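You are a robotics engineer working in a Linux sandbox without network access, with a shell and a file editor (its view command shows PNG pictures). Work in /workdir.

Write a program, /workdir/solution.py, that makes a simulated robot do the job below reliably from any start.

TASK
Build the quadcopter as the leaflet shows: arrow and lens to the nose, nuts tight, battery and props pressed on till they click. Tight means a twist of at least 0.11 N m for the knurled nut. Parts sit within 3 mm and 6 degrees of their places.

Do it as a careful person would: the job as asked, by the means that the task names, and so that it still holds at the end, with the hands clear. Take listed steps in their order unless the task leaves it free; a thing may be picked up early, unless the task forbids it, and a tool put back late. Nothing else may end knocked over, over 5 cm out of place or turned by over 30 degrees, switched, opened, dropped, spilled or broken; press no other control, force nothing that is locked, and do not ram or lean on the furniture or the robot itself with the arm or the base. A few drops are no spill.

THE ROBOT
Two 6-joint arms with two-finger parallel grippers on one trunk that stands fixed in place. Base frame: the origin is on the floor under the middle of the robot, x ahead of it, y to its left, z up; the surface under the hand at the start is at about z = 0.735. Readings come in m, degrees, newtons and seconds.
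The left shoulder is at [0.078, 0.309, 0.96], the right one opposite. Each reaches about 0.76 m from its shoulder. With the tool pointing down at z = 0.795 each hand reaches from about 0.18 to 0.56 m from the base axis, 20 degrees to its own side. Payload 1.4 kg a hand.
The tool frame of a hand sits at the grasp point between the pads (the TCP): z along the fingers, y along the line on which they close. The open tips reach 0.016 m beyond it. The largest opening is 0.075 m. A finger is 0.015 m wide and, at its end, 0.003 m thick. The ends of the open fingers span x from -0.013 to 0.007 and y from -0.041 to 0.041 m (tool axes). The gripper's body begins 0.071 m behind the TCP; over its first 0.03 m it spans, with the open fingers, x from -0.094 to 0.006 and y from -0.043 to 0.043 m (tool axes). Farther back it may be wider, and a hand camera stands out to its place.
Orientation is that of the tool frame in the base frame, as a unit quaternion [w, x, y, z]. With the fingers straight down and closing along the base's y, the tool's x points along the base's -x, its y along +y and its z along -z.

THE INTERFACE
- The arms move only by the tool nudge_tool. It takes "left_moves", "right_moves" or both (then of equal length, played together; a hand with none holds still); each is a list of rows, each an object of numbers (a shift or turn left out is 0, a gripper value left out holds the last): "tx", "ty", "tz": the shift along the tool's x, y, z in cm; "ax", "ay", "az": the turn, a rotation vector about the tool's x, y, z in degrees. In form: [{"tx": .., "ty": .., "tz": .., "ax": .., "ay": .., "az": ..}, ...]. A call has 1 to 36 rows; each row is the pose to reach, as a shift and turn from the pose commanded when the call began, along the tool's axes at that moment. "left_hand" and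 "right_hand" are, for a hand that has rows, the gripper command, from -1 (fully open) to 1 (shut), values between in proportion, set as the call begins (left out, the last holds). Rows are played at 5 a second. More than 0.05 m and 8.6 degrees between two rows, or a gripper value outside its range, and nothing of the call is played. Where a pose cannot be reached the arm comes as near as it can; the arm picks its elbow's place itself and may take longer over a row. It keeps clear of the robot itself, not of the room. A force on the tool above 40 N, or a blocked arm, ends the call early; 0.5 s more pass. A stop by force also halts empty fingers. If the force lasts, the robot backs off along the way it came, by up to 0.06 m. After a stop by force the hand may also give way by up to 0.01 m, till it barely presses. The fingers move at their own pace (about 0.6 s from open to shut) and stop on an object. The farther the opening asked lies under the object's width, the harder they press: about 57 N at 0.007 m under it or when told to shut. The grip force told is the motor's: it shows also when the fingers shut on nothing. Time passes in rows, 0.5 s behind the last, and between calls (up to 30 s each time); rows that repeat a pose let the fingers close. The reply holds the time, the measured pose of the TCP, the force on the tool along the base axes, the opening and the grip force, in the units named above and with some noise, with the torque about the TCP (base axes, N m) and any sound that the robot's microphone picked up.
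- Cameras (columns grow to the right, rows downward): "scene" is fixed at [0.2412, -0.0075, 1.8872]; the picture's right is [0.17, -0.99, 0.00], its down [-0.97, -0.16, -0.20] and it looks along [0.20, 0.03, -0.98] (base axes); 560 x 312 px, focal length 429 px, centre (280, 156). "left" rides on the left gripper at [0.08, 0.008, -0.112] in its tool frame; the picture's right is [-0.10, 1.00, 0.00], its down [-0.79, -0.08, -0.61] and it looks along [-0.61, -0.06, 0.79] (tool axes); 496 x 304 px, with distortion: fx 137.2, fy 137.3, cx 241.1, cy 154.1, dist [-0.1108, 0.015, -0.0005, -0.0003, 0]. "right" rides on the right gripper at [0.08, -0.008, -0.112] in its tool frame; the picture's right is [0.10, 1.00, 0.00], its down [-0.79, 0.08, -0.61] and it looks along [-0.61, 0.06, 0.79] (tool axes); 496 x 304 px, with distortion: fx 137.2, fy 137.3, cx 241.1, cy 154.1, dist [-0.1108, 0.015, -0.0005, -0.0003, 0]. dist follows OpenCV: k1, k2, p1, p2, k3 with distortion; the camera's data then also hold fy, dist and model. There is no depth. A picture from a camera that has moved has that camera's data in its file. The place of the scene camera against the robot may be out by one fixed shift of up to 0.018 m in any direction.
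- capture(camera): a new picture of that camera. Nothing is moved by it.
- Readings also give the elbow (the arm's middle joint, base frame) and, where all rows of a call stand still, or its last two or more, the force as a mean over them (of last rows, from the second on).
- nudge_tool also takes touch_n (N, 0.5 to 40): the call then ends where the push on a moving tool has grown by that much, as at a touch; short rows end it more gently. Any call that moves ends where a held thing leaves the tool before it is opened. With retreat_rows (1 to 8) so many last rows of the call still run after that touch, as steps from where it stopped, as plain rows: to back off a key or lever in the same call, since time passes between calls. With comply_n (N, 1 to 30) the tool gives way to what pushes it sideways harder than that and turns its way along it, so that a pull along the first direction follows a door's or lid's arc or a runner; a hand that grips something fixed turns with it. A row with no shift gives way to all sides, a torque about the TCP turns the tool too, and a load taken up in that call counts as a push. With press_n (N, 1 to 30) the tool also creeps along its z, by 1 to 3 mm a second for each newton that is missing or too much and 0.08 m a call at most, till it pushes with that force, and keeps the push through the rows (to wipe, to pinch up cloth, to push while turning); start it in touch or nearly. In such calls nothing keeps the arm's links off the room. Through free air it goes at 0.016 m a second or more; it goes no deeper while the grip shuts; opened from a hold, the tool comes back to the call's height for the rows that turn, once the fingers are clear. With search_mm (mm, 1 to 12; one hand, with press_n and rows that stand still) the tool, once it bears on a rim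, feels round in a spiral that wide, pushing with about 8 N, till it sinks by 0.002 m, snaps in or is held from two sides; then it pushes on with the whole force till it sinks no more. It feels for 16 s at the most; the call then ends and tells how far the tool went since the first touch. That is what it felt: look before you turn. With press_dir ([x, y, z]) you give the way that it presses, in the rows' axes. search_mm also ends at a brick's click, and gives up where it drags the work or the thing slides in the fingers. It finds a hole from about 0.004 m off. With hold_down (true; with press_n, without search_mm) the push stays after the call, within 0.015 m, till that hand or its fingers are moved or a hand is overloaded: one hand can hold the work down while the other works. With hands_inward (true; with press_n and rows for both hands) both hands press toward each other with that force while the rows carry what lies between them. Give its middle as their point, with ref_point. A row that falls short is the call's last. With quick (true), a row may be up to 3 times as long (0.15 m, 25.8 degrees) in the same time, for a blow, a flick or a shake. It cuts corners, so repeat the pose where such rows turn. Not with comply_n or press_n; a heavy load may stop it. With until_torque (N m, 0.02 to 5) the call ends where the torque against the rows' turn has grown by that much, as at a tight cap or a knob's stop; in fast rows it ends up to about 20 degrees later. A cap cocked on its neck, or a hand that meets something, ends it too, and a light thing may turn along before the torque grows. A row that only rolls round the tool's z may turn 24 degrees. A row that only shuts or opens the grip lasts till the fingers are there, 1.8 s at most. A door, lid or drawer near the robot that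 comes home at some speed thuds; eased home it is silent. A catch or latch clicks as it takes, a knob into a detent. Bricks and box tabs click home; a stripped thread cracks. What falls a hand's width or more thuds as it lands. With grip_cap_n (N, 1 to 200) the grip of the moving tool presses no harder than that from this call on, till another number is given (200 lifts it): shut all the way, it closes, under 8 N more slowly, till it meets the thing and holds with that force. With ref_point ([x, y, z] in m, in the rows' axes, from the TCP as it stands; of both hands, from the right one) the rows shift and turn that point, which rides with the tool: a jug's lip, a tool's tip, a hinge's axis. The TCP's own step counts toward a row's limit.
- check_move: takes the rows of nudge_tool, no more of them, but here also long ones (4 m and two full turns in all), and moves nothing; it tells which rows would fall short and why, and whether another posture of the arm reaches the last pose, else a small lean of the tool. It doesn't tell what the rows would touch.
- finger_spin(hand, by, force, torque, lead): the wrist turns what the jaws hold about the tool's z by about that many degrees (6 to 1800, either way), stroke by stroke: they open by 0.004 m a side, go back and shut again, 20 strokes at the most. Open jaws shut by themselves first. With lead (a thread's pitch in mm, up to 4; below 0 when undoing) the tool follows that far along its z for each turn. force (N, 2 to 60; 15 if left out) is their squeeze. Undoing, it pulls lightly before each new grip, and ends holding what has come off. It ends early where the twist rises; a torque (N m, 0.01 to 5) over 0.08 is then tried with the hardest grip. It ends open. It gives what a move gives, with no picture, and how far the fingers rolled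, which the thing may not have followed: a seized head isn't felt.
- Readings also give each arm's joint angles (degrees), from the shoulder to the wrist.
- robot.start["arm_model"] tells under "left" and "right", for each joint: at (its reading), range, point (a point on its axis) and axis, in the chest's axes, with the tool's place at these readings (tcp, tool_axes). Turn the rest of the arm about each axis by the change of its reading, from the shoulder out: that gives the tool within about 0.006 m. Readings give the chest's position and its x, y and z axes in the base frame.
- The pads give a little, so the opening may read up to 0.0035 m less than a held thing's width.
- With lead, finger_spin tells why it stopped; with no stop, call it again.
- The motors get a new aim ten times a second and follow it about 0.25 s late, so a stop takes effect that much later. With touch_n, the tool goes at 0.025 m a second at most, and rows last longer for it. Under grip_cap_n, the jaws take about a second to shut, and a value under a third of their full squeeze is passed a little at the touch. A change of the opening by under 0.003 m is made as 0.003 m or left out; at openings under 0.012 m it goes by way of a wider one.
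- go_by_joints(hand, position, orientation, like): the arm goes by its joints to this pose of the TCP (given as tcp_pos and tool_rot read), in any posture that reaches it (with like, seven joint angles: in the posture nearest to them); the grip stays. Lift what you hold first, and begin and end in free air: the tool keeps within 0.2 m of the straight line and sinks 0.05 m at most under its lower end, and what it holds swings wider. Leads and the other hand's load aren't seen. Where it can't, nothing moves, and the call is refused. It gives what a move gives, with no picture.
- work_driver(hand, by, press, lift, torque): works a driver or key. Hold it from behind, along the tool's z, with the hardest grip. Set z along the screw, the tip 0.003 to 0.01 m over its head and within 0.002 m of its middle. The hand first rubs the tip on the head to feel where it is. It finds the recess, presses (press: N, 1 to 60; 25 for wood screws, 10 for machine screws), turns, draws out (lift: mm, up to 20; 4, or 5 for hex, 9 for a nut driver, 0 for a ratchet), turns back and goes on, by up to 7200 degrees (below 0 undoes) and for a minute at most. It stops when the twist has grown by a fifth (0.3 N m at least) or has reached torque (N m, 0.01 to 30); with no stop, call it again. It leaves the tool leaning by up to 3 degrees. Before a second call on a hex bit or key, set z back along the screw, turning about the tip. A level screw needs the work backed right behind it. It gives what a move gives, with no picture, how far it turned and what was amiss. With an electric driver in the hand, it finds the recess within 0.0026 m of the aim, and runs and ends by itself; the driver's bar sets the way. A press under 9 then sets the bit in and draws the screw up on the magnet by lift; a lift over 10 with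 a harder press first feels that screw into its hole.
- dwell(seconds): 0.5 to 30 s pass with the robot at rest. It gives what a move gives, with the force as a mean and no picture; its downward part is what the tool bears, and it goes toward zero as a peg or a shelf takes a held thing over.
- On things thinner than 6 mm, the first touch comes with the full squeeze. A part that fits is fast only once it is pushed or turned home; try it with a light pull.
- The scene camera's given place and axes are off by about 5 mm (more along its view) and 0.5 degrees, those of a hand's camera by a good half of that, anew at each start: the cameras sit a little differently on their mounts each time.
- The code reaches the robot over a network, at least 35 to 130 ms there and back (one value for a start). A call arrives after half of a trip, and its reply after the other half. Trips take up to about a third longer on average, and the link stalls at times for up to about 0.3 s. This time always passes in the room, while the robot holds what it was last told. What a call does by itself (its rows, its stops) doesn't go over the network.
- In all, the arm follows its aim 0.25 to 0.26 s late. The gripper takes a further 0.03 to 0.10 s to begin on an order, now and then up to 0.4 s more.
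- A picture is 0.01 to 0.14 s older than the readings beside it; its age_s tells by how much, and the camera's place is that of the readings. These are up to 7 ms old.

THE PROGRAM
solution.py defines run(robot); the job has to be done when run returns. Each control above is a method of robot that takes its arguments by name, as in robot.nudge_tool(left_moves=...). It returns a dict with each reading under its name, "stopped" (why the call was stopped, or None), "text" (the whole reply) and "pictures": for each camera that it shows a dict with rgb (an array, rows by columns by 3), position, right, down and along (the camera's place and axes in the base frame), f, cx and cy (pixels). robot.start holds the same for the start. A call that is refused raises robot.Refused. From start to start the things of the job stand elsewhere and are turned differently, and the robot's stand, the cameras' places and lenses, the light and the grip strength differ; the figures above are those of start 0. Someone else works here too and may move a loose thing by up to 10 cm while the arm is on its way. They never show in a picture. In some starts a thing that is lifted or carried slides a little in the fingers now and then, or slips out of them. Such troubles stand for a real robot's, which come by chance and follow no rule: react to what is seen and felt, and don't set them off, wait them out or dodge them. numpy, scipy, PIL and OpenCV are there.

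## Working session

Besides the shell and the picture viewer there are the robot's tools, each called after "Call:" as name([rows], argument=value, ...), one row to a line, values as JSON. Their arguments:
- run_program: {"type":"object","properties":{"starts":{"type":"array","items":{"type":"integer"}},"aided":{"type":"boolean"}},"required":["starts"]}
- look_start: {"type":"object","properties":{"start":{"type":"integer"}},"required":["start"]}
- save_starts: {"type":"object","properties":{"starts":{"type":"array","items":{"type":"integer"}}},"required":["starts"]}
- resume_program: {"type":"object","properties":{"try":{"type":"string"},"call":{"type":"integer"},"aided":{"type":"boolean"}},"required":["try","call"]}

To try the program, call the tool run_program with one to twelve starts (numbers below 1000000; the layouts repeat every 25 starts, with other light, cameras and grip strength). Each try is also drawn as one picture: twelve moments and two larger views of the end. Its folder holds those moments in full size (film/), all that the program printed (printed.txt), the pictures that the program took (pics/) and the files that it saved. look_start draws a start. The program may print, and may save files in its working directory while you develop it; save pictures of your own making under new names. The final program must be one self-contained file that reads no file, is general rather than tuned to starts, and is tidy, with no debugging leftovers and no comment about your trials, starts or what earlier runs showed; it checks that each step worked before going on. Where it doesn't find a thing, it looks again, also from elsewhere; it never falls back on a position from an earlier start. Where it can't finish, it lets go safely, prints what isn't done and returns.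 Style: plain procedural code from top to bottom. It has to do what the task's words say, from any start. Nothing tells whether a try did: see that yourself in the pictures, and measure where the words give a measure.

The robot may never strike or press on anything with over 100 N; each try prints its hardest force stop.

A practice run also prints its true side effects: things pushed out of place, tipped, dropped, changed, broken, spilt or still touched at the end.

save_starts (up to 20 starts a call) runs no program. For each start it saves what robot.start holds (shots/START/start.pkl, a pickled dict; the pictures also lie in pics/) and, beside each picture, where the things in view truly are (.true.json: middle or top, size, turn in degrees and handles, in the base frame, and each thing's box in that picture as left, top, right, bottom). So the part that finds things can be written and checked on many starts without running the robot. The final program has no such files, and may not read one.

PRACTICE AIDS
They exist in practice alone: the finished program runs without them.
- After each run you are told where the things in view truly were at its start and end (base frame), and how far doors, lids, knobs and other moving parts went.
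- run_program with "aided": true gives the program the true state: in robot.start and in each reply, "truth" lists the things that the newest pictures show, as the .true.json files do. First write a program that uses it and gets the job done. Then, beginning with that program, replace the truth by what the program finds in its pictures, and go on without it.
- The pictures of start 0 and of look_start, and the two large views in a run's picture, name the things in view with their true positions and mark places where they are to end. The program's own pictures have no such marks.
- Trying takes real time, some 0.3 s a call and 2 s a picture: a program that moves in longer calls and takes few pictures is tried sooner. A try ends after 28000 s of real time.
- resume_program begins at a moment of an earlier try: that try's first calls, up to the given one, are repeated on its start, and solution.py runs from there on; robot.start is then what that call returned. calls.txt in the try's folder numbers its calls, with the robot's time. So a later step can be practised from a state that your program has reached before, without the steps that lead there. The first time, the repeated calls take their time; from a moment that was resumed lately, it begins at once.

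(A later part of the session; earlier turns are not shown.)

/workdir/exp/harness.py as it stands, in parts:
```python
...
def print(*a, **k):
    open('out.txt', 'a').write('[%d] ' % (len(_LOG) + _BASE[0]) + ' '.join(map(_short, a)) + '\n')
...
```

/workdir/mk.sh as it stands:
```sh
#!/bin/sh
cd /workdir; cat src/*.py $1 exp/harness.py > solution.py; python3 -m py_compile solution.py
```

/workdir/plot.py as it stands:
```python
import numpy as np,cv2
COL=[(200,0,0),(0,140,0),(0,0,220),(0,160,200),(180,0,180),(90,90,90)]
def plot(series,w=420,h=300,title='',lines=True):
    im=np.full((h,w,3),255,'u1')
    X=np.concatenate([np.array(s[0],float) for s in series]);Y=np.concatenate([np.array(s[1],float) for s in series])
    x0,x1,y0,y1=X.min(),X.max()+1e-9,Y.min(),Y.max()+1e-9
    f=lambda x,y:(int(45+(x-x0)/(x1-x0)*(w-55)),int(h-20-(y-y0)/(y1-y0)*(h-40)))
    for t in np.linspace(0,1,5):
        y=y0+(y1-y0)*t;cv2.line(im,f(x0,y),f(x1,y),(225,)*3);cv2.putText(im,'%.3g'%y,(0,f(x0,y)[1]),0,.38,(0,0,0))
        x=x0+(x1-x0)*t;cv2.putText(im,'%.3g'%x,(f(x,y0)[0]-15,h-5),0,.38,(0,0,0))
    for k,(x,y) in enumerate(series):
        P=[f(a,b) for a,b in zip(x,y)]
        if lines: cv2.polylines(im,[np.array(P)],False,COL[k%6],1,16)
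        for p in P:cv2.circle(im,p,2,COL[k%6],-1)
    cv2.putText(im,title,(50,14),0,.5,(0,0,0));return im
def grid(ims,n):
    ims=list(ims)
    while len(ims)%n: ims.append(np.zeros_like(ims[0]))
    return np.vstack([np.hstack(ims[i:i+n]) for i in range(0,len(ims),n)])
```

```bash
cd /workdir && cat src/n_fix.py src/o_job.py
```

```text
def press(name, forces):
    """Pushes a held part straight down and eases off again, harder each time, till it clicks.

    The shoulder cannot keep up the harder pushes, so their peak is brief.
    """
    hand, clicks = THINGS[name]['hand'], WORLD['clicks']
    arm = ARMS[hand]
    for force in forces:
        between = (readings_for(hand, goal_of(name) @ inverse(THINGS[name]['T'])) + arm['q']) / 2 + SLACK
        lead = pushing(slopes_at(hand, carry(tool_pose(hand), PAD[None])[0]))
        steady = min(force, 9.5 / lead[1])
        pushes = np.r_[np.linspace(0, steady, 5)[1:], force, force, np.linspace(steady, 0, 4)]
        play(hand, between + np.outer(pushes, lead), quick=True)
        miss = twist_between(goal_of(name), place_of(name))
        dbg('  pressed', force, steady, miss * TW, felt_force(hand), arm['opening'] / MM)
        if WORLD['clicks'] > clicks or np.hypot(*miss[:2]) > 0.008 or not is_held(name):
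            break
    play(hand, [arm['q'] + SLACK] * 2)


# ---------------------------------------------------------------- screwing a nut down

NUT_WIDTH, NUT_GAP, NUT_TRAVEL = 0.0165, 0.024, 2000
WRIST_DELAY = np.array([0, 0, 0, .44, .44, .44])


def arc_poses(name, arc, angles):
    """Tool poses on an arc round a nut's stud."""
    return pose(goal_of(name)[:3, 3], turn(2, angles)) @ arc['grasp']


def arc_angle(arc):
    return heading((tool_pose(arc['hand']) @ inverse(arc['grasp']))[:3, 0])


def arc_miss(name, arc):
    """How far the tool is off its arc: toward the stud, sideways and upward."""
    return (inverse(pose(goal_of(name)[:3, 3], turn(2, arc_angle(arc)))) @ tool_pose(arc['hand']) - arc['grasp'])[:3, 3]


def best_arc(name):
    """A hand, its grasp on a nut, and the angles between which it best swings round the stud clockwise."""
    maps, angles, options = terrain([name]), np.arange(180, -181, -5.0), []
    for tilt in range(0, 61, 5):
        R = turn(1, -tilt) @ DOWN
        grasp = pose(-R @ PAD, R)
        grasp = shifted(grasp, (0.0035 - carry(grasp, TIP_CORNERS)[:, 2].min()) * UP)
        tools = arc_poses(name, {'grasp': grasp}, angles)
        free = headroom(maps, tools, NUT_WIDTH, 1) > -0.001
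        for hand in SIDE:
            q = readings_for(hand, tools)
            for elbow, cost in ((58, 0), (48, 3), (38, 8)):
                good = np.r_[False, free & (spare(q) > 5) & (q[:, 2] > elbow), False]
                for first, end in np.nonzero(np.diff(good))[0].reshape(-1, 2):
                    if end - first > 5:
                        options.append((450 / (end - first - 1) + 0.5 * tilt + cost,
                                        {'hand': hand, 'grasp': grasp, 'start': angles[first], 'end': angles[end - 1]}))
    return min(options, key=lambda option: option[0], default=(0, None))[1]


def swing(name, arc, to, opening, sweep=0.016, **options):
    """Sets the jaws and swings along the arc to an angle, bearing down a little if they grip; gives the degrees turned.

    The wrist answers later than the shoulder, so it is told earlier, and moves the fingertips by at most the sweep a row.
    """
    hand, before, grips = arc['hand'], arc_angle(arc), opening < NUT_WIDTH
    angles = np.linspace(before, to, 2 + int(abs(to - before) / 4))
    q = np.array([readings_for(hand, T) for T in shifted(arc_poses(name, arc, angles), (not grips) * MM * UP)])
    sweeps = [np.linalg.norm(joint_slopes(hand, a)[:3, 3:] @ (b - a)[3:]) for a, b in zip(q, q[1:])]
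    along = np.r_[0, np.cumsum(np.maximum(sweeps, abs(np.diff(angles)) * MM))]
    rows = np.arange(3 + int(along[-1] / sweep))
    speeds = np.r_[0, np.minimum(rows + 1, rows[::-1] + 1).clip(0, 3), 0]
    path = np.array([np.interp(np.cumsum(speeds) / speeds.sum(), along / along[-1], joint) for joint in q.T]).T
    commands = np.array(commands_along(hand, path)[0])
    commands[1:-1] += WRIST_DELAY * np.gradient(path, axis=0)[1:-1]
    for i, newtons in enumerate(grips * 0.6 * speeds):
        point = carry(tool_at(hand, path[i]), PAD[None])[0]
        commands[i] += newtons * pushing(joint_slopes(hand, path[i], point))
    commands[0] = ARMS[hand]['command']
    play(hand, commands, quick=True, **{hand + '_hand': grip_value(opening)}, **options)
    return before - arc_angle(arc)


def reach_round(name, arc):
    """Puts open jaws round a nut on its stud, at the start of an arc; tells whether they are there."""
    hand, shift = arc['hand'], np.zeros(3)
    for _ in range(4):
        if not travel(hand, above(hand, arc_poses(name, arc, arc['start']), 0.03), **{hand + '_hand': grip_value(NUT_GAP)}):
            continue
        look(hand)
        aim = arc_poses(name, arc, arc['start'])
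        descend(hand, shifted(aim, shift), 0.029, 0.001)
        miss = aim[:3, 3] - tool_pose(hand)[:3, 3]
        dbg('round', hand, arc['start'] - arc['end'], 180 - lean(aim), -miss / MM, WORLD['views'][-1]['fits']['board'], ARMS[hand]['q'])
        if abs(miss[2]) < 0.004 and np.hypot(*miss[:2]) < 0.005:
            return True
        shift = shift + 0.6 * miss.clip(-0.004, 0.004) * [1, 1, 0]
        follow(hand, rising(hand, ARMS[hand]['q'], 0.03 + miss[2], 8))
    return False


def resists(name, arc):
    """Whether a gripped nut holds the wrist back when it is turned on a little."""
    hand = arc['hand']
    swing(name, arc, arc_angle(arc) - 8, 0, 0.004)
    lag = np.linalg.norm((abs(ARMS[hand]['command'] - ARMS[hand]['q']) - ARMS[hand]['friction'])[4:].clip(0))
    dbg('  resists?', lag, ARMS[hand]['command'] - ARMS[hand]['q'], WORLD['reading'][hand + '_ft_torque'], felt_force(hand))
    play(hand, [(ARMS[hand]['command'] + ARMS[hand]['q'] + SLACK) / 2] + [ARMS[hand]['q'] + SLACK] * 2)
    return lag > 1.1


def turn_nut(name, arc):
    """Spins a nut down with a light grip and the last turn with a hard one; stops when it is tight or not met."""
    thing, hand, stops = THINGS[name], arc['hand'], 0
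    for _ in range(90):
        if thing['turned'] < NUT_TRAVEL - 300:
            turned = swing(name, arc, arc['end'], NUT_WIDTH - 0.003)
        else:
            turned = swing(name, arc, arc['end'], 0, 0.011, until_torque=0.15)
        stopped = 'torque' in WORLD['stopped']
        report(name, arc, turned)
        if WORLD['reading'][hand + '_grip_force'] < 4 or ARMS[hand]['opening'] < 0.011:
            return False
        thing['turned'] += turned
        if stopped or arc_angle(arc) > arc['end'] + 10:
            stops = stops + 1 if turned < 30 else 1
            if resists(name, arc) and stops > 1 or stopped and stops > 3:
                return True
            set_jaws(hand, NUT_GAP)
        else:
            stops = 0
        if thing['turned'] > NUT_TRAVEL + 1500:
            return False
        near_start = arc_angle(arc) > arc['start'] - 25
        swing(name, arc, (arc['start'] + arc['end']) / 2 if near_start else arc['start'], NUT_GAP)
        miss = arc_miss(name, arc)
        dbg('  back', miss / MM)
        if not -0.003 < miss[2] < 0.005 or np.hypot(*miss[:2]) > 0.006:
            return False
    return False


def screw_down(name):
    """Screws down a nut that has been set on its stud; tells whether it is tight. One that is not there counts as lost."""
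    thing, arc, tight, missed = THINGS[name], best_arc(name), False, 0
    thing['turned'] = 0
    for _ in range(6 if arc else 0):
        hand, before = arc['hand'], thing['turned']
        if reach_round(name, arc):
            tight = turn_nut(name, arc)
            missed += thing['turned'] == before
            set_jaws(hand, NUT_GAP)
            follow(hand, rising(hand, ARMS[hand]['q'], 0.035, 8))
        jostle(0.7, 1.5)
        put(name, goal_of(name, np.clip(4.5 - thing['turned'] / 450, 0, 4.5)), spreads((1, 1, 1.5), .3))
        view = look(hand)
        is_seated(name, view)
        thing['known'] = missed < 2 or view['fits'][name][1] > 0.4 or thing['turned'] > 360
        if tight or not thing['known'] or thing['turned'] > NUT_TRAVEL + 1500:
            break
    return tight


# ---------------------------------------------------------------- setting the motor arms square

# The frame can turn by so many degrees to either side in its jig.
JIG_PLAY = 2.3


def off_square(name):
    """The level way round the frame at a fitted prop, and how far along it the prop's place on the frame lies."""
    frame, now = THINGS['frame']['T'], goal_of(name)[:3, 3]
    way = unit(np.cross(UP, now - frame[:3, 3]))
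    return way, ((frame @ THINGS[name]['seat'])[:3, 3] - now) @ way


def shove(hand, step, force):
    """Moves gripping jaws by a level step with that much force to spare, bearing down a little, and eases off."""
    arm, tool = ARMS[hand], tool_pose(hand)
    command = commands_along(hand, [readings_for(hand, shifted(tool, step))])[0][0]
    command = command + pushing(slopes_at(hand, carry(tool, PAD[None])[0]), force * unit(step) - 1.5 * UP)
    play(hand, list(np.linspace(arm['command'], command, 4)[1:]) + [command])
    play(hand, [(arm['command'] + arm['q'] + SLACK) / 2] + [arm['q'] + SLACK] * 2)


def swing_motor_arm(name, hand):
    """Shoves a gripped, fitted prop toward its place on the frame, harder each time that nothing gives.

    The frame turns along till it meets its jig; only then does the motor arm swing.
    """
    force = 0.5
    jostle(0.3, 0.5)
    look(hand)
    for _ in range(20):
        (way, miss), before, turned = off_square(name), goal_of(name), heading(THINGS['frame']['T'][:3, 0])
        dbg('  square', name, miss / MM, 'frame', turned, 'force', force, tool_pose(hand)[:3, 3] / MM)
        if abs(miss) < 0.001 or force > 7 or ARMS[hand]['opening'] < 0.01:
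            break
        shove(hand, way * np.clip(miss, -0.003, 0.003), force)
        free = turned * np.sign(miss) < JIG_PLAY - 0.6
        jostle(0.2, 0.8 if free else 0.2)
        loosen_motor_arm(name, 0.4 if free else 0.9)
        look(hand)
        force += 0.7 * (gap_between(before, goal_of(name))[0] < 0.6)


def square_up(name, leeway):
    """Motor arms have play on their studs: measures the one under a fitted prop, and swings it if it is off by more."""
    thing, (hand, grasp) = THINGS[name], THINGS[name]['hold']
    for attempt in range(4):
        jostle(0.4, 0.8)
        loosen_motor_arm(name, 1)
        look_round(thing['T'][:3, 3] / 2, hand)
        maps = terrain([name])
        opening = thing['width'] + widest_gap(maps, thing['T'] @ grasp, thing['width'])
        room = headroom(maps, thing['T'] @ grasp, opening, 1, 4)
        dbg('SQUARE', name, off_square(name)[1] / MM, 'frame', heading(THINGS['frame']['T'][:3, 0]), 'room', room / MM)
        if abs(off_square(name)[1]) < leeway or attempt == 3 or room < -0.004:
            break
        if travel(hand, above(hand, thing['T'] @ grasp, 0.03), **{hand + '_hand': grip_value(opening)}):
            look(hand)
            if reach_down(hand, thing['T'] @ grasp, 0.027) and grip(hand, thing['width']):
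                swing_motor_arm(name, hand)
            open_and_rise(hand, opening, 0.04)
    thing['fast'] = abs(off_square(name)[1]) < 0.003


# ---------------------------------------------------------------- the job

def is_seated(name, view):
    """Whether the view shows the part in its seat."""
    share = view['fits'].get(name, (0, 0, 0))[1]
    miss = twist_between(goal_of(name), THINGS[name]['T'])
    dbg('seated?', view['fits'].get(name, (0,))[0], share, miss * TW)
    miss[5] *= SEATS[THINGS[name]['kind']][1] > 15
    return share > 0.45 and np.linalg.norm(miss[:3]) < 0.0026 and np.linalg.norm(miss[3:]) < np.radians(5)


def note_fitted(name, fast=True):
    """Takes a part to be in its seat from now on."""
    thing = THINGS[name]
    carrier = carrier_of(thing['kind'], thing['seat'])
    A = thing_slopes(name) - lever(THINGS[carrier]['T'][:3, 3], thing['T'][:3, 3]) @ thing_slopes(carrier)
    learn(A[:5], twist_between(thing['T'], goal_of(name))[:5], spreads((.4, .4, .3), .5)[:5])
    thing.update(placed=True, fast=fast)


def fasten(name):
    """Brings a held part into its seat and makes it fast there; if that works, it is noted as fitted."""
    thing, clicks = THINGS[name], WORLD['clicks']
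    kind, hand = thing['kind'], thing['hand']
    if insert(name):
        slide_down(name, 0 if kind in CLIPPED or kind == 'nut' else 4)
        if is_held(name) and not is_in_line(name):
            return
        if is_held(name) and kind in CLIPPED and WORLD['clicks'] == clicks:
            press(name, (16, 24, 31, 38, 44))
        elif is_held(name) and kind != 'nut' and height_over(name, goal_of(name)) > 0.002:
            press(name, (6,))
    elif thing['hand'] or gap_between(thing['T'], goal_of(name, SEATS[kind][2]))[0] > 12:
        return
    if not is_held(name):
        put(name, goal_of(name, 2), spreads((1, 1, 2), (2, 2, 6)))
    thing['hold'] = hand, inverse(place_of(name)) @ tool_pose(hand)
    let_go(name, hand)
    jostle(0.4, 0.5)
    if kind == 'nut':
        tight = screw_down(name)
        if thing['known']:
            note_fitted(name, tight)
    elif is_seated(name, look(hand)) and kind not in CLIPPED or kind in CLIPPED and WORLD['clicks'] > clicks:
        note_fitted(name)


def fit(name, aside=False):
    """Takes a part and fits it to a seat, or only sets it aside; tells whether that has been done."""
    thing, anew, looked_again = THINGS[name], False, False
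    for attempt in range(12):
        if not thing['known'] and not find_again(name):
            break
        move = plan(name, aside or anew and bool(thing['hand']))
        for skew in (25, -25, 38, -38):
            if move is None and not thing['hand']:
                move = plan(name, True, skew)
        if move is None:
            dbg('NOPLAN', name, thing['hand'])
            if thing['hand']:
                put_down_anywhere(name)
            elif looked_again:
                break
            else:
                thing['known'], looked_again = False, True
            continue
        dbg('PLAN', name, move['hand'], move['seat'] is not None and move['seat'][:2, 3] / MM, move['steps'] + move['skew'] * 100, move['cost'], move['width'] / MM,
              180 - lean(place_of(name) @ move['grasp']), 180 - lean(move['to'] @ move['grasp']))
        anew, thing['seat'] = False, move['seat']
        if not thing['hand'] and not take(name, move):
            continue
        if move['seat'] is None:
            set_down(name, move['to'])
            if aside and not thing['hand'] and name not in in_the_way():
                return True
        else:
            fasten(name)
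            if thing['placed']:
                return True
            anew = True
            thing.setdefault('failed', []).append((move['grasp'], move['width']))
    if thing['hand']:
        put_down_anywhere(name)
    return False


def put_down_anywhere(name):
    """Sets a held part down on free ground in whatever attitude lets it fall and topple least."""
    thing, maps, rng = THINGS[name], terrain(), np.random.default_rng(0)
    hand, spots = thing['hand'], free_ground(maps)
    spots = spots[rng.integers(len(spots), size=3000)]
    tools = pose(spots, pointing(hand, spots, *rng.uniform((-20, -100, -60), (55, 100, 60), (3000, 3)).T))
    points = carry(tools @ thing['T'], SKIN[thing['kind']][::3])
    tools = shifted(tools, -points[..., 2].min(1, keepdims=True) * UP)
    fall = (-headroom(maps, tools, thing['width'] + 0.005)).clip(0)
    parts = shifted(tools, fall[:, None] * UP) @ thing['T']
    costs = fall / 0.003 + lean(parts) / 30 + reach_costs(hand, tools, 0.02) + 10 * np.linalg.norm(spots, axis=1)
    costs[(height_at(maps[8], points) != 0).any(1) | (height_at(FROM_SITE, points) < 16).any(1)] += 100
    set_down(name, parts[costs.argmin()])


def in_the_way():
    """The loose parts that lie where the motor arms come to be."""
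    return [name for name, thing in THINGS.items() if thing['known'] and not thing['placed']
            and height_at(FROM_SITE, carry(thing['T'], SKIN[thing['kind']])).min() < 14]


STEPS = ['arm'] * 4 + ['clamp', 'driver', 'camera', 'autopilot', 'deck'] + ['nut'] * 4 + ['battery'] + [
    'green prop', 'orange prop'] * 2


def build():
    """Goes through the leaflet's steps in their order, as long as each one works."""
    for kind in STEPS[sum(thing['placed'] for thing in THINGS.values()) - 1:]:
        name = min((name for name, thing in THINGS.items() if thing['kind'] == kind and not thing['placed']),
                   key=lambda name: name not in in_the_way())
        mark(name)
        for other in in_the_way() if kind == 'arm' else []:
            if other != name:
                fit(other, aside=True)
        if not fit(name):
            return
        if 'prop' in kind:
            square_up(name, 0.0015)
    mark('check')
    for name in [other for other, thing in THINGS.items() if 'prop' in thing['kind'] and other != name]:
        square_up(name, 0.002)


def run(robot):
    if not resumed(robot):
        begin_belief(robot.start)
        begin_arms(robot)
        if not find_board():
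            print('Not done: the project board was not found, so nothing was built.')
            return
        find_parts(survey())
        dbg('missing', [name for name, thing in THINGS.items() if not thing['known']])
        for name, thing in THINGS.items():
            if not thing['known']:
                find_again(name)
    build()
    mark('end')
    for hand in SIDE:
        travel(hand, PARKED)
    undone = [name for name, thing in THINGS.items() if name != 'frame' and not thing.get('fast')]
    print('Not done: ' + ', '.join(undone) + '.' if undone else 'The quadcopter is built.')
```

```bash
cd /workdir && nproc && ls runs | tail -14 && grep -h -E "SQUARE|  square" runs/025_start118/out.txt | cut -c1-170 | head -70
```

```text
2
024_start120
024_start121
025_start118
025_start119
025_start122
025_start123
025_start124
025_start125
025_start128
025_start129
025_start131
025_start132
025_start142
025_start145
[839] SQUARE green prop 1 -3.7 frame -1.4 room 20
[846]   square green prop 1 -3.3 frame -1.9 force 0.50 (89 97 45)
[849]   square green prop 1 -3.1 frame -1.9 force 1.2 (90 97 45)
[852]   square green prop 1 -2.9 frame -1.9 force 1.9 (90 97 45)
[855]   square green prop 1 -2.8 frame -1.9 force 2.6 (90 97 45)
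[858]   square green prop 1 -2.5 frame -1.9 force 3.3 (90 97 45)
[861]   square green prop 1 -2.5 frame -1.9 force 4.0 (91 97 45)
[864]   square green prop 1 -2.1 frame -1.9 force 4.7 (91 96 45)
[867]   square green prop 1 -1.6 frame -1.8 force 5.4 (91 96 45)
[870]   square green prop 1 -0.79 frame -1.7 force 6.1 (92 96 45)
[876] SQUARE green prop 1 -2.2 frame -2.1 room 20
[882]   square green prop 1 -1.4 frame -1.9 force 0.50 (93 95 46)
[885]   square green prop 1 -0.69 frame -1.8 force 1.2 (94 95 46)
[891] SQUARE green prop 1 -1.8 frame -2.0 room 20
[898]   square green prop 1 -1.1 frame -1.7 force 0.50 (93 95 45)
[901]   square green prop 1 -0.64 frame -1.6 force 1.2 (94 95 45)
[907] SQUARE green prop 1 -1.8 frame -1.8 room 20
[951] SQUARE orange prop 1 -1.8 frame -1.8 room 19.5
[958]   square orange prop 1 -1.7 frame -1.8 force 0.50 (87 -97 45)
[961]   square orange prop 1 -1.6 frame -1.9 force 1.2 (87 -97 45)
[964]   square orange prop 1 -1.6 frame -1.9 force 1.9 (87 -98 45)
[967]   square orange prop 1 -1.6 frame -2.1 force 2.6 (87 -98 45)
[970]   square orange prop 1 -1.5 frame -2.1 force 3.3 (86 -98 45)
[973]   square orange prop 1 -1.5 frame -2.1 force 4.0 (86 -98 45)
[976]   square orange prop 1 -1.4 frame -2.2 force 4.7 (86 -99 45)
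[979]   square orange prop 1 -1.3 frame -2.3 force 5.4 (86 -99 45)
[982]   square orange prop 1 -0.96 frame -2.3 force 6.1 (85 -99 45)
[988] SQUARE orange prop 1 -1.4 frame -2.5 room 19.3
[1032] SQUARE green prop 2 -2.8 frame -2.2 room 27
[1038]   square green prop 2 -2.8 frame -1.9 force 0.50 (-94 -92 43)
[1041]   square green prop 2 -2.2 frame -1.9 force 0.50 (-94 -91 43)
[1044]   square green prop 2 -2.1 frame -2.0 force 1.2 (-94 -91 43)
[1047]   square green prop 2 -1.9 frame -2.0 force 1.9 (-95 -91 43)
[1050]   square green prop 2 -1.9 frame -2.1 force 2.6 (-95 -91 43)
[1053]   square green prop 2 -1.5 frame -2.1 force 3.3 (-95 -91 43)
[1056]   square green prop 2 -1.4 frame -2.2 force 4.0 (-95 -91 43)
[1059]   square green prop 2 -1.2 frame -2.2 force 4.7 (-96 -91 43)
[1062]   square green prop 2 -0.79 frame -2.2 force 5.4 (-96 -90 43)
[1068] SQUARE green prop 2 -1.8 frame -2.4 room 24
[1074]   square green prop 2 -1.7 frame -2.4 force 0.50 (-95 -91 43)
[1077]   square green prop 2 -0.99 frame -2.4 force 0.50 (-96 -90 43)
[1083] SQUARE green prop 2 -1.6 frame -2.3 room 24
[1089]   square green prop 2 -1.6 frame -2.4 force 0.50 (-96 -91 45)
[1092]   square green prop 2 -1.1 frame -2.4 force 1.2 (-96 -90 45)
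[1095]   square green prop 2 -1.2 frame -2.4 force 1.9 (-96 -90 45)
[1098]   square green prop 2 -1.1 frame -2.4 force 2.6 (-96 -90 45)
[1101]   square green prop 2 -0.98 frame -2.4 force 3.3 (-96 -90 45)
[1107] SQUARE green prop 2 -0.89 frame -2.1 room 24
[1168] SQUARE orange prop 2 -4.7 frame -1.6 room 22
[1174]   square orange prop 2 -4.3 frame -1.7 force 0.50 (-95 93 46)
[1177]   square orange prop 2 -3.5 frame -1.6 force 1.2 (-94 94 46)
[1180]   square orange prop 2 -2.6 frame -1.2 force 1.9 (-94 94 46)
[1183]   square orange prop 2 -1.9 frame -1.0 force 2.6 (-94 94 46)
[1186]   square orange prop 2 -1.3 frame -0.94 force 3.3 (-94 94 46)
[1189]   square orange prop 2 -0.73 frame -0.82 force 4.0 (-94 94 46)
[1195] SQUARE orange prop 2 -3.0 frame -1.6 room 29
[1201]   square orange prop 2 -2.9 frame -1.4 force 0.50 (-95 95 46)
[1204]   square orange prop 2 -2.3 frame -1.4 force 1.2 (-95 96 46)
[1207]   square orange prop 2 -1.6 frame -1.1 force 1.9 (-95 96 46)
[1210]   square orange prop 2 -0.92 frame -0.78 force 2.6 (-95 96 46)
[1216] SQUARE orange prop 2 -3.0 frame -1.6 room 29
[1222]   square orange prop 2 -2.5 frame -1.4 force 0.50 (-94 94 47)
[1225]   square orange prop 2 -1.8 frame -1.2 force 1.2 (-94 94 47)
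[1228]   square orange prop 2 -0.86 frame -0.96 force 1.9 (-94 95 47)
[1234] SQUARE orange prop 2 -2.8 frame -1.6 room 29
[1239] SQUARE green prop 1 -1.9 frame -1.9 room 20
[1245] SQUARE green prop 2 -0.60 frame -2.0 room 24
[1249] SQUARE orange prop 1 0.07 frame -2.0 room 19.3
```

```bash
cd /workdir && cat props.py && python3 props.py '025*' | cut -c1-200 | head -60; cat exp/full.py; cat final.py
```

```text
import sys,re,glob
for d in sorted(sum((glob.glob(f'runs/{a}') for a in sys.argv[1:]),[])):
    cur=None;rows=[]
    for l in open(d+'/out.txt'):
        m=re.search(r'MARK (.*) t=',l)
        if m: cur=[m.group(1),'',None] if 'prop' in m.group(1) else None;cur and rows.append(cur)
        if not cur: continue
        if 'PLAN' in l: cur[1]+=' '+re.sub(r'.*prop \d (.)\w+ (\(.*\)|False) \d+ \S+ \S+ \S+ (\S+).*',r'\1\2t\3',l.strip())+':'
        if ' over ' in l: cur[2]=re.findall(r'\(([^()]*)\)',l)[-1]
        if ' seen' in l: cur[1]+='|'
        if 'dipped' in l: cur[1]+='d'
        if ' rub' in l: cur[1]+='r'
        if 'pressed' in l: cur[1]+='P'
        if ' square' in l: cur[1]+='s'
    for r in rows: print(d[5:],r[0][0]+r[0][-1],'q',r[2],re.sub(r'r+',lambda m:'r%d'%len(m.group()),re.sub('ss+',lambda m:'s%d'%len(m.group()),r[1])))
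025_start118 g1 q 28 56 59 33 88 -0.78  r1Falset46: l(95 95)t30:|ddr1|ddr9Ps13
025_start118 o1 q 15.3 51 68 38 96 14.4  r1Falset36: r1(95 -95)t25:|dPPPs9
025_start118 g2 q 25 35 95 51 89 -20  r1Falset41: r1(-95 -95)t0.07:|dPPPs16
025_start118 o2 q 41 44 79 51 89 -2.0  r1Falset4.0: r1Falset55: r1Falset56: l(-95 95)t5.1:|ddPPs13
025_start119 g1 q 27 60 60 16.3 96 6.4  r1Falset0.99: lFalset40: l(95 95)t45:|dPPs11
025_start119 o1 q 14.4 59 55 37 97 16.8  r1Falset4.0: lFalset55: r1(95 -95)t30:|ddP
025_start119 g2 q 22 40 86 50 89 -19.6  r1Falset59: r1(-95 -95)t5.0:|dP
025_start119 o2 q 37 51 66 54 88 -7.2  r1Falset55: l(-95 95)t10.1:|ddr2PPPs16
025_start122 g1 q 14.7 54 62 42 94 6.5  lFalset40: lFalset40: r1Falset40: l(95 95)t25:|ddPPPs11
025_start122 o1 q 29 59 53 35 86 -3.0  r1Falset44: r1Falset44: r1(95 -95)t30:|ddr1|ddPPPs13
025_start122 g2 q 42 46 75 52 88 -3.8  r1Falset51: r1Falset51: r1Falset0.99: r1Falset36: r1Falset40: r1Falset26: r1(-95 -95)t5.0:|ddr2PPPs27
025_start122 o2 q 24 35 95 53 90 -25  r1Falset0.99: r1Falset41: l(-95 95)t0.52:|ddr2PPPs10
025_start124 g1 q 25 54 61 37 95 9.4  r1Falset0.00: l(95 95)t25:|ddr2|ddr9PPPs4
025_start124 o1 q 29 63 47 63 103 -109  r1(95 -95)t15.0:|ddr7|ddr17|ddr11|ddr1|ddr22|ddr6|ddr10|ddr14|ddr1|dPPPPP r1(95 -95)t25: r1Falset50: lFalset50:
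025_start125 g1 q 22 60 53 30 89 2.8  lFalset40: l(95 95)t35:|ddr22|ddr6PPs13
025_start125 o1 q 18.9 56 62 24 89 -2.0  r1Falset60: r1(95 -95)t35:|dPPPs15
025_start125 g2 q 28 42 82 49 87 -23  r1(-95 -95)t5.1:|ddr1PPs15
025_start125 o2 q 32 46 75 52 87 -13.1  r1Falset55: l(-95 95)t5.1:|dP
025_start128 g1 q 12.0 58 59 21 90 -8.4  r1Falset59: l(95 95)t40:|ddr9|ddPPs19
025_start128 o1 q 26 67 49 14.7 95 7.4  r1(95 -95)t50:|ddr1|ddr6PPs18
025_start128 g2 q 34 49 69 42 85 -8.8  r1(-95 -95)t20:|ddr5PP
025_start128 o2 q 17.4 45 77 48 86 -40  r1Falset5.0: l(-95 95)t10.0:|ddPPPs20
025_start129 g1 q 16.1 61 57 16.7 90 -0.21  r1Falset0.00: l(95 95)t45:|ddr5P
025_start129 o1 q 21 68 46 23 94 7.2  r1Falset53: r1Falset53: r1Falset55: r1(95 -95)t46:|ddPP
025_start129 g2 q 28 50 68 50 84 -14.9  r1Falset36: r1(-95 -95)t15.3:|ddr1|ddr8P
025_start129 o2 q 22 50 68 53 84 -35  r1Falset45: l(-95 95)t11.0:|ddr7|dd|ddr8|ddPPPPP l(-95 95)t6.2: l(-95 95)t11.1:|ddr8|dd|ddr6|dd|ddPPPPP l(-95 95)t6.2:
025_start131 g1 q 26 60 56 23 85 -1.0  l(95 95)t40:|ddr8|ddPs7
025_start131 o1 q 14.0 56 60 32 96 14.1  r1(95 -95)t30:|ddPs22
025_start131 g2 q 22 41 85 53 89 -20  r1Falset59: r1Falset4.0: lFalset40: r1(-95 -95)t0.06:|ddr6PPPPs25
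025_start131 o2 q 37 47 73 49 88 -6.3  r1Falset40: l(-95 95)t10.3:|ddr3PPs8
025_start132 g1 q 26 56 62 30 81 -10.8  r1(95 95)t35:|ddr2PPPs29
025_start132 o1 q 9.3 55 59 49 98 28  r1Falset9.0: r1Falset46: r1(95 -95)t20.0:|ddPPPs26
025_start132 g2 q 12.9 27 107 43 88 -18.2  r1Falset46: r1Falset24: r1Falset48: r1Falset49: r1(-95 -95)t5.1:|ddr9|ddr7|ddr15|ddr13|ddr8|ddr11|ddPPs18
025_start132 o2 q 33 42 82 59 91 80  r1Falset52: r1Falset9.0: lFalset36: r1(-95 95)t0.25:|dPPs17
025_start142 g1 q 22 66 49 20 94 3.3  r1Falset45: l(95 95)t45:|ddr5|ddPPs9
025_start142 o1 q 16.5 65 47 28 89 -0.92  r1(95 -95)t40:|dPPP
025_start142 g2 q 23 48 72 50 84 -26  r1Falset36: r1(-95 -95)t10.1:|ddr4PPs16
025_start142 o2 q 29 47 72 45 88 -16.4  r1Falset50: r1Falset61: l(-95 95)t15.0:|ddr3PPP
def report(name,arc,turned):
    r=WORLD['reading'];hand=arc['hand']
    print('stroke',THINGS[name]['turned'],turned,arc_miss(name,arc)/MM,felt_force(hand),ARMS[hand]['opening']/MM,r[hand+'_grip_force'],(ARMS[hand]['command']-ARMS[hand]['q'])[5])
# builds the finished program: src without the development lines
import glob,re,sys,ast
src=''.join(open(f).read() for f in sorted(glob.glob('/workdir/src/*.py')))
drop=set()
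for n in ast.walk(ast.parse(src)):
    if isinstance(n,ast.Expr) and isinstance(n.value,ast.Call) and getattr(n.value.func,'id','') in('dbg','report','mark'): drop|=set(range(n.lineno-1,n.end_lineno))
out=[];dedent=False
for i,line in enumerate(src.splitlines(True)):
    if i in drop: continue
    if line.strip()=='if not resumed(robot):': dedent=True;continue
    if dedent:
        if line.startswith('        '): line=line[4:]
        else: dedent=False
    out.append(line)
s=''.join(out).replace("STEPS[sum(thing['placed'] for thing in THINGS.values()) - 1:]","STEPS")
compile(s,'final','exec');open(sys.argv[1] if len(sys.argv)>1 else '/workdir/final_solution.py','w').write(s)
```

```bash
cd /workdir && cat dev.py mk.sh | head -120; ls exp
```

```text
import pickle,json,time,sys,os,glob
for f in sorted(glob.glob('/workdir/src/*.py')): exec(compile(open(f).read(),f,'exec'))
dbg=lambda *a: print(*a)
from plot import grid,plot
np.set_printoptions(precision=2,suppress=True,linewidth=200)
def show(fn,im): cv2.imwrite(fn,np.ascontiguousarray(im[:,:,::-1]))
def zoom(view,P,size,n=480,pts=(),g=.6):
    P=np.array(P,float);C=view['T'][:3,3];a=unit(P-C);r=unit(np.cross(a,[1e-3,0,1]));d=np.cross(a,r);s=size/n
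    u,v=np.meshgrid(np.arange(n)-n/2,np.arange(n)-n/2)
    uv=project(view,P+u[...,None]*r*s+v[...,None]*d*s).astype('f4')
    im=(255*np.clip(cv2.remap(view['image'],uv[...,0],uv[...,1],cv2.INTER_CUBIC)*.7,0,1)**g).astype('u1')
    for px,col in pts:
        if not len(px): continue
        R=rays_through(view,px);R=R[R@a>.1];X=R*(np.linalg.norm(P-C)/(R@a))[:,None]
        for x,y in zip(X@r/s+n/2,X@d/s+n/2):
            if 0<x<n and 0<y<n: cv2.circle(im,(int(x*8),int(y*8)),7,col,-1,16,3)
    return im
def outline(view,scene=None):
    sc=list((scene or view['scene']).values());s=outline_samples(view,sc,[i for i in range(len(sc)) if i!=1])
    return s['pixel'] if s else np.zeros((0,2))
def over(view,P=None,size=.12,n=480,scene=None,text=''):
    px=outline(view,scene)
    if P is not None: im=zoom(view,P,size,n,[(px,(255,0,0))])
    else:
        k=n/304;im=cv2.resize((255*np.clip(view['image']*.7,0,1)**.6).astype('u1'),None,fx=k,fy=k,interpolation=cv2.INTER_CUBIC)
        for x,y in (px+.5)*k-.5: cv2.circle(im,(int(x*8),int(y*8)),6,(255,0,0),-1,16,3)
    cv2.putText(im,str(text),(4,16),0,.5,(255,255,0),1);return im
TW=np.array([1e3]*3+[57.3]*3)
import types
def unpack(r):
    if isinstance(r,str): return r
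    r=dict(r)
    if r.get('pictures'): r['pictures']={c:{**p,'rgb':cv2.imdecode(p['rgb'],1)} for c,p in r['pictures'].items()}
    return r
class Refused(Exception): pass
class End(Exception): pass
POS=[0]
def fake(run,stop=10**9):
    start,log=pickle.load(open(glob.glob(f'/workdir/runs/{run}/log.pkl')[0],'rb'))[:2];POS[0]=0
    def wrap(name):
        def call(**kw):
            if POS[0]>=min(len(log),stop): raise End('end')
            n,k,r=log[POS[0]]
            if n!=name: raise End(f'diverged at {POS[0]}: {n} logged, {name} asked')
            POS[0]+=1
            if isinstance(r,str): raise Refused(r)
            return unpack(r)
        return call
    return types.SimpleNamespace(start=unpack(start),Refused=Refused,log=log,**{n:wrap(n) for n in('nudge_tool','capture','go_by_joints','check_move','finger_spin','dwell')})
def pics(run,calls,crop=(0,304,100,400),k=1.5,fn='v/a.png',per=4):
    log=fake(run).log;ims=[];base=base_of(run)
    for c in calls:
        while log[c-1-base][0]!='capture': c+=1
        p=list(log[c-1-base][2]['pictures'].values())[0]
        im=cv2.resize(cv2.imdecode(p['rgb'],1)[crop[0]:crop[1],crop[2]:crop[3]],None,fx=k,fy=k,interpolation=cv2.INTER_CUBIC)
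        cv2.putText(im,str(c),(4,16),0,.5,(255,255,0),1);ims.append(im)
    while len(ims)%min(per,len(ims)): ims.append(ims[0]*0)
    show(fn,np.vstack([np.hstack(ims[i:i+per]) for i in range(0,len(ims),per)]))
def replay(run,stop):
    """re-run that try's own solution.py on its log up to a call; gives its globals"""
    src=open(f'/workdir/runs/{run}/solution.py').read().split('# ======== development harness')[0]
    g={'print':lambda *a,**k:None,'TW':TW};exec(src,g)
    try: g['run'](fake(run,stop))
    except End as e: print(e)
    for k in('WORLD','ARMS','THINGS'): globals()[k].clear();globals()[k].update(g[k])
    return g
def rerun(run,stop=10**9,patch=''):
    """that try's own solution (with its harness, prints off) on its log; patch may wrap functions"""
    d=glob.glob(f'/workdir/runs/{run}')[0];os.makedirs('/tmp/dry',exist_ok=True);cwd=os.getcwd();os.chdir('/tmp/dry')
    g={};exec(open(d+'/solution.py').read(),g);g.update(print=lambda *a,**k:None,say=print,POS=POS);exec(patch,g)
    try: g['_run'](g['_proxy'](fake(run,stop)))
    except End as e: print(e)
    os.chdir(cwd)
    for k in('WORLD','ARMS','THINGS'): globals()[k].clear();globals()[k].update(g[k])
    return g
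def trace(run):
    """per call: hand, all row commands (joint angles), measured q"""
    r=fake(run);cmd={};out={}
    for i,(n,k,rep) in enumerate(r.log):
        if isinstance(rep,str) or n=='capture': continue
        for h in SIDE:
            if n=='go_by_joints' and k['hand']==h:
                w,x,y,z=k['orientation'];cmd[h]=pose(k['position'],Rotation.from_quat([x,y,z,w]).as_matrix())
            if n=='nudge_tool' and h+'_moves' in k and h in cmd:
                Ts=np.array([cmd[h]@pose(np.array([m['tx'],m['ty'],m['tz']])/100,Rotation.from_rotvec([m['ax'],m['ay'],m['az']],degrees=True).as_matrix()) for m in k[h+'_moves']])
                cmd[h]=Ts[-1];out[i+1]=(h,joints_for(h,Ts),read_angles(h,rep),rep)
    return out
def ck(run,n):
    _,n,W,A,T=pickle.load(open(glob.glob(f'/workdir/runs/{run}/ck{n}.pkl')[0],'rb'));WORLD.clear();WORLD.update(W,views=[]);ARMS.update(A);THINGS.update(T)
def why(n):
    kind=THINGS[n]['kind'];G,w,c=grasps_for(kind);maps=terrain([n]);T=place_of(n)
    print(n,T[:3,3]*1e3,round(heading(T[:3,0])),round(lean(T)),len(G))
    for hand in SIDE:
        r=reach_costs(hand,T@G,.02);ok=np.isfinite(r);pick=ok.copy();pick[ok]=np.isfinite(room_costs(maps,T@G[ok],w[ok],False)) if ok.any() else []
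        print(hand,'pick',ok.sum(),pick.sum(),end=' seats ')
        for S in free_seats(kind)[0][::max(1,len(free_seats(kind)[0])//8)]:
            r=reach_costs(hand,S@G,(SEATS[kind][2]+8)*MM);ok=np.isfinite(r)
            print(ok.sum(),np.isfinite(room_costs(maps,S@G[ok],w[ok],True)).sum() if ok.any() else 0,end=' | ')
        print()

def base_of(run):
    f=glob.glob(f'/workdir/runs/{run}/from.txt');return int(open(f[0]).read().split('ck')[-1][:-4]) if f else 0

def recheck(run,stop,patch='',n=None,current=False):
    """that try's own solution on its log, from the last checkpoint before stop; views are kept in VIEWS by call"""
    d=f'/workdir/runs/{run}';os.makedirs('/tmp/dry',exist_ok=True);cwd=os.getcwd();os.chdir('/tmp/dry');base=base_of(run)
    n=n or max(k for k in (int(f.split('ck')[-1][:-4]) for f in glob.glob(d+'/ck*.pkl')) if k<stop)
    g={};exec(open('/workdir/solution.py' if current else d+'/solution.py').read(),g);r=fake_loose(run,stop-base);r.note=g['note_reading'];POS[0]=n-base
    _,n,W,A,T=pickle.load(open(f'{d}/ck{n}.pkl','rb'));g['WORLD'].update(W,views=[],robot=r,reading=r.log[n-base-1][2]);g['ARMS'].update(A);g['THINGS'].update(T)
    g.update(print=lambda *a,**k:None,say=print,POS=POS,mark=lambda t:r.dwell(seconds=.5) if r.log[POS[0]][0]=='dwell' else None,VIEWS={},BASE=base)
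    exec('''_look=look
def look(hand):
    v=_look(hand);VIEWS[POS[0]+BASE]=v;return v
''',g);exec(patch,g)
    try: g['build']()
    except End as e: str(e)=='end' or print(e)
    os.chdir(cwd)
    for k in('WORLD','ARMS','THINGS'): globals()[k].clear();globals()[k].update(g[k])
    return g
def tile(ims,per=4,fn='v/a.png'):
a1.py
b1.py
c1.py
full.py
harness.py
i1.py
j1.py
j2.py
n1.py
n2.py
s1.py
```

```bash
cd /workdir && python3 - <<'E'
import re,glob
for d in sorted(glob.glob('runs/025*')+glob.glob('runs/024*')):
    cur=None;rows={}
    for l in open(d+'/out.txt'):
        m=re.search(r'MARK (.*) t=',l)
        if m: cur=m.group(1)
        if cur and ('prop' in cur or 'battery' in cur) and 'pressed' in l:
            t=re.search(r'pressed (\S+) \S+ \(([^)]*)\)',l); v=[float(x) for x in t.group(2).split()]
            rows.setdefault(cur,[]).append('%s:%.1f/%.1f'%(t.group(1),v[2],(v[0]**2+v[1]**2)**.5))
    print(d[5:],' | '.join(k[0]+k[-1]+' '+' '.join(v) for k,v in rows.items()))
E
```

```text
024_start108 
024_start109 
024_start110 by 16:1.6/0.9 24:0.3/0.5
024_start111 by 16:1.3/0.4 24:-0.2/1.0 | g1 16:-1.1/1.9 | o1 16:0.2/1.0 | g2 16:1.7/0.2 | o2 16:1.6/5.5 24:0.6/5.9
024_start112 by 16:0.7/0.8 24:-0.4/0.7 | g1 16:1.9/1.9 24:2.1/2.2 31:0.5/2.4 | o1 16:0.5/1.2 | g2 16:1.8/1.5 24:1.8/1.2 31:0.7/1.5 | o2 16:2.3/0.8 24:1.4/1.2
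024_start113 by 16:0.6/1.1 24:-0.5/1.3 | g1 16:1.5/1.4 24:0.2/2.4 | o1 16:0.8/0.3 24:-0.7/0.4 | g2 16:0.3/0.8 24:-0.7/0.5 | o2 16:1.3/2.5 24:1.1/1.7 31:0.0/2.4
024_start114 by 16:1.0/1.7 24:-0.4/0.4 | g1 16:0.7/0.9 | o1 16:1.5/1.7 24:1.2/1.4 31:0.3/1.6 | g2 16:0.7/0.8 24:-0.5/1.3 | o2 16:1.3/1.1 24:0.9/1.4 31:-0.2/1.2
024_start115 by 16:1.3/1.1 24:0.1/0.8 | g1 16:1.6/2.6 24:1.4/1.8 31:1.3/2.1 38:0.4/3.3 | o1 16:1.4/1.0 24:0.6/1.1 | g2 16:0.4/0.2 24:0.7/0.3 31:-0.9/0.6 | o2 16:1.3/0.8
024_start116 by 16:-1.5/0.8 | g1 16:1.5/1.1 | o1 16:1.0/2.7 24:-0.5/2.6 | g2 16:0.9/3.3 24:0.9/3.1 31:-0.5/3.1 | o2 16:1.3/0.6 24:1.4/0.1 31:0.5/0.5
024_start117 
024_start120 
024_start121 by 16:2.3/1.6 | g1 16:0.3/2.2 24:-0.8/6.5 | o1 16:-0.5/2.6 | g2 16:1.7/0.6 24:0.5/0.1 | o2 16:0.0/2.5
025_start118 by 16:1.3/2.1 24:2.0/1.5 31:1.9/0.6 38:1.4/0.9 44:1.3/0.5 16:0.5/1.3 | g1 16:0.5/0.4 | o1 16:0.3/1.3 24:0.5/1.0 31:-0.8/0.8 | g2 16:1.0/1.1 24:0.9/0.6 31:-0.2/1.1 | o2 16:2.0/1.7 24:0.9/0.8
025_start119 by 16:-0.4/0.1 | g1 16:1.1/0.6 24:0.2/0.2 | o1 16:-1.2/0.8 | g2 16:-0.5/0.8 | o2 16:2.2/0.6 24:2.2/0.5 31:0.9/0.4
025_start122 by 16:1.3/1.0 24:0.1/1.2 | g1 16:3.9/0.4 24:1.0/1.5 31:-0.1/1.6 | o1 16:3.7/1.2 24:1.2/3.4 31:-0.1/3.3 | g2 16:2.2/0.8 24:2.1/0.7 31:0.9/0.4 | o2 16:2.0/1.1 24:1.9/1.1 31:0.8/0.7
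025_start123 
025_start124 by 16:0.8/1.5 | g1 16:2.1/1.6 24:1.9/1.3 31:0.8/1.7 | o1 16:9.3/2.1 24:7.5/3.1 31:7.4/3.7 38:7.6/3.9 44:7.6/4.3
025_start125 by 16:-0.1/0.7 | g1 16:1.3/2.3 24:0.8/3.1 | o1 16:0.8/1.2 24:3.4/0.7 31:-0.5/2.9 | g2 16:2.2/0.5 24:1.1/1.3 | o2 16:0.2/0.6
025_start128 by 16:1.0/2.0 | g1 16:1.5/2.0 24:0.5/2.5 | o1 16:3.7/1.6 24:0.6/1.9 | g2 16:1.9/1.2 24:0.8/0.6 | o2 16:0.9/0.4 24:1.0/1.0 31:-0.3/0.3
025_start129 by 16:2.5/1.7 24:2.2/2.3 31:2.0/3.1 38:1.0/2.4 | g1 16:1.0/0.4 | o1 16:1.1/2.1 24:-0.2/3.3 | g2 16:0.1/0.5 | o2 16:2.4/4.0 24:2.3/4.1 31:2.1/4.3 38:1.5/4.3 44:1.0/4.9 16:3.6/3.9 24:3.5/3.8 31:3.7/3.1 38:3.1/3.7 44:2.1/4.0
025_start131 by 16:0.9/0.3 24:0.1/0.3 | g1 16:0.2/2.1 | o1 16:-1.3/1.0 | g2 16:1.8/1.5 24:1.9/1.3 31:2.1/1.8 38:0.7/2.2 | o2 16:2.5/0.9 24:1.5/0.8
025_start132 by 16:-0.6/0.8 | g1 16:1.4/2.7 24:1.4/1.5 31:0.1/2.2 | o1 16:1.2/1.3 24:0.2/1.4 31:-1.1/1.0 | g2 16:1.6/0.4 24:0.3/0.6 | o2 16:-1.1/0.7 24:-3.0/1.1
025_start142 by 16:1.1/1.9 24:-0.2/3.0 | g1 16:1.3/1.2 24:0.9/1.6 | o1 16:0.4/1.4 24:0.4/2.2 31:-1.0/0.9 | g2 16:1.8/0.9 24:0.7/0.7 | o2 16:2.3/0.5 24:5.3/0.7 31:1.0/0.5
025_start145 
```

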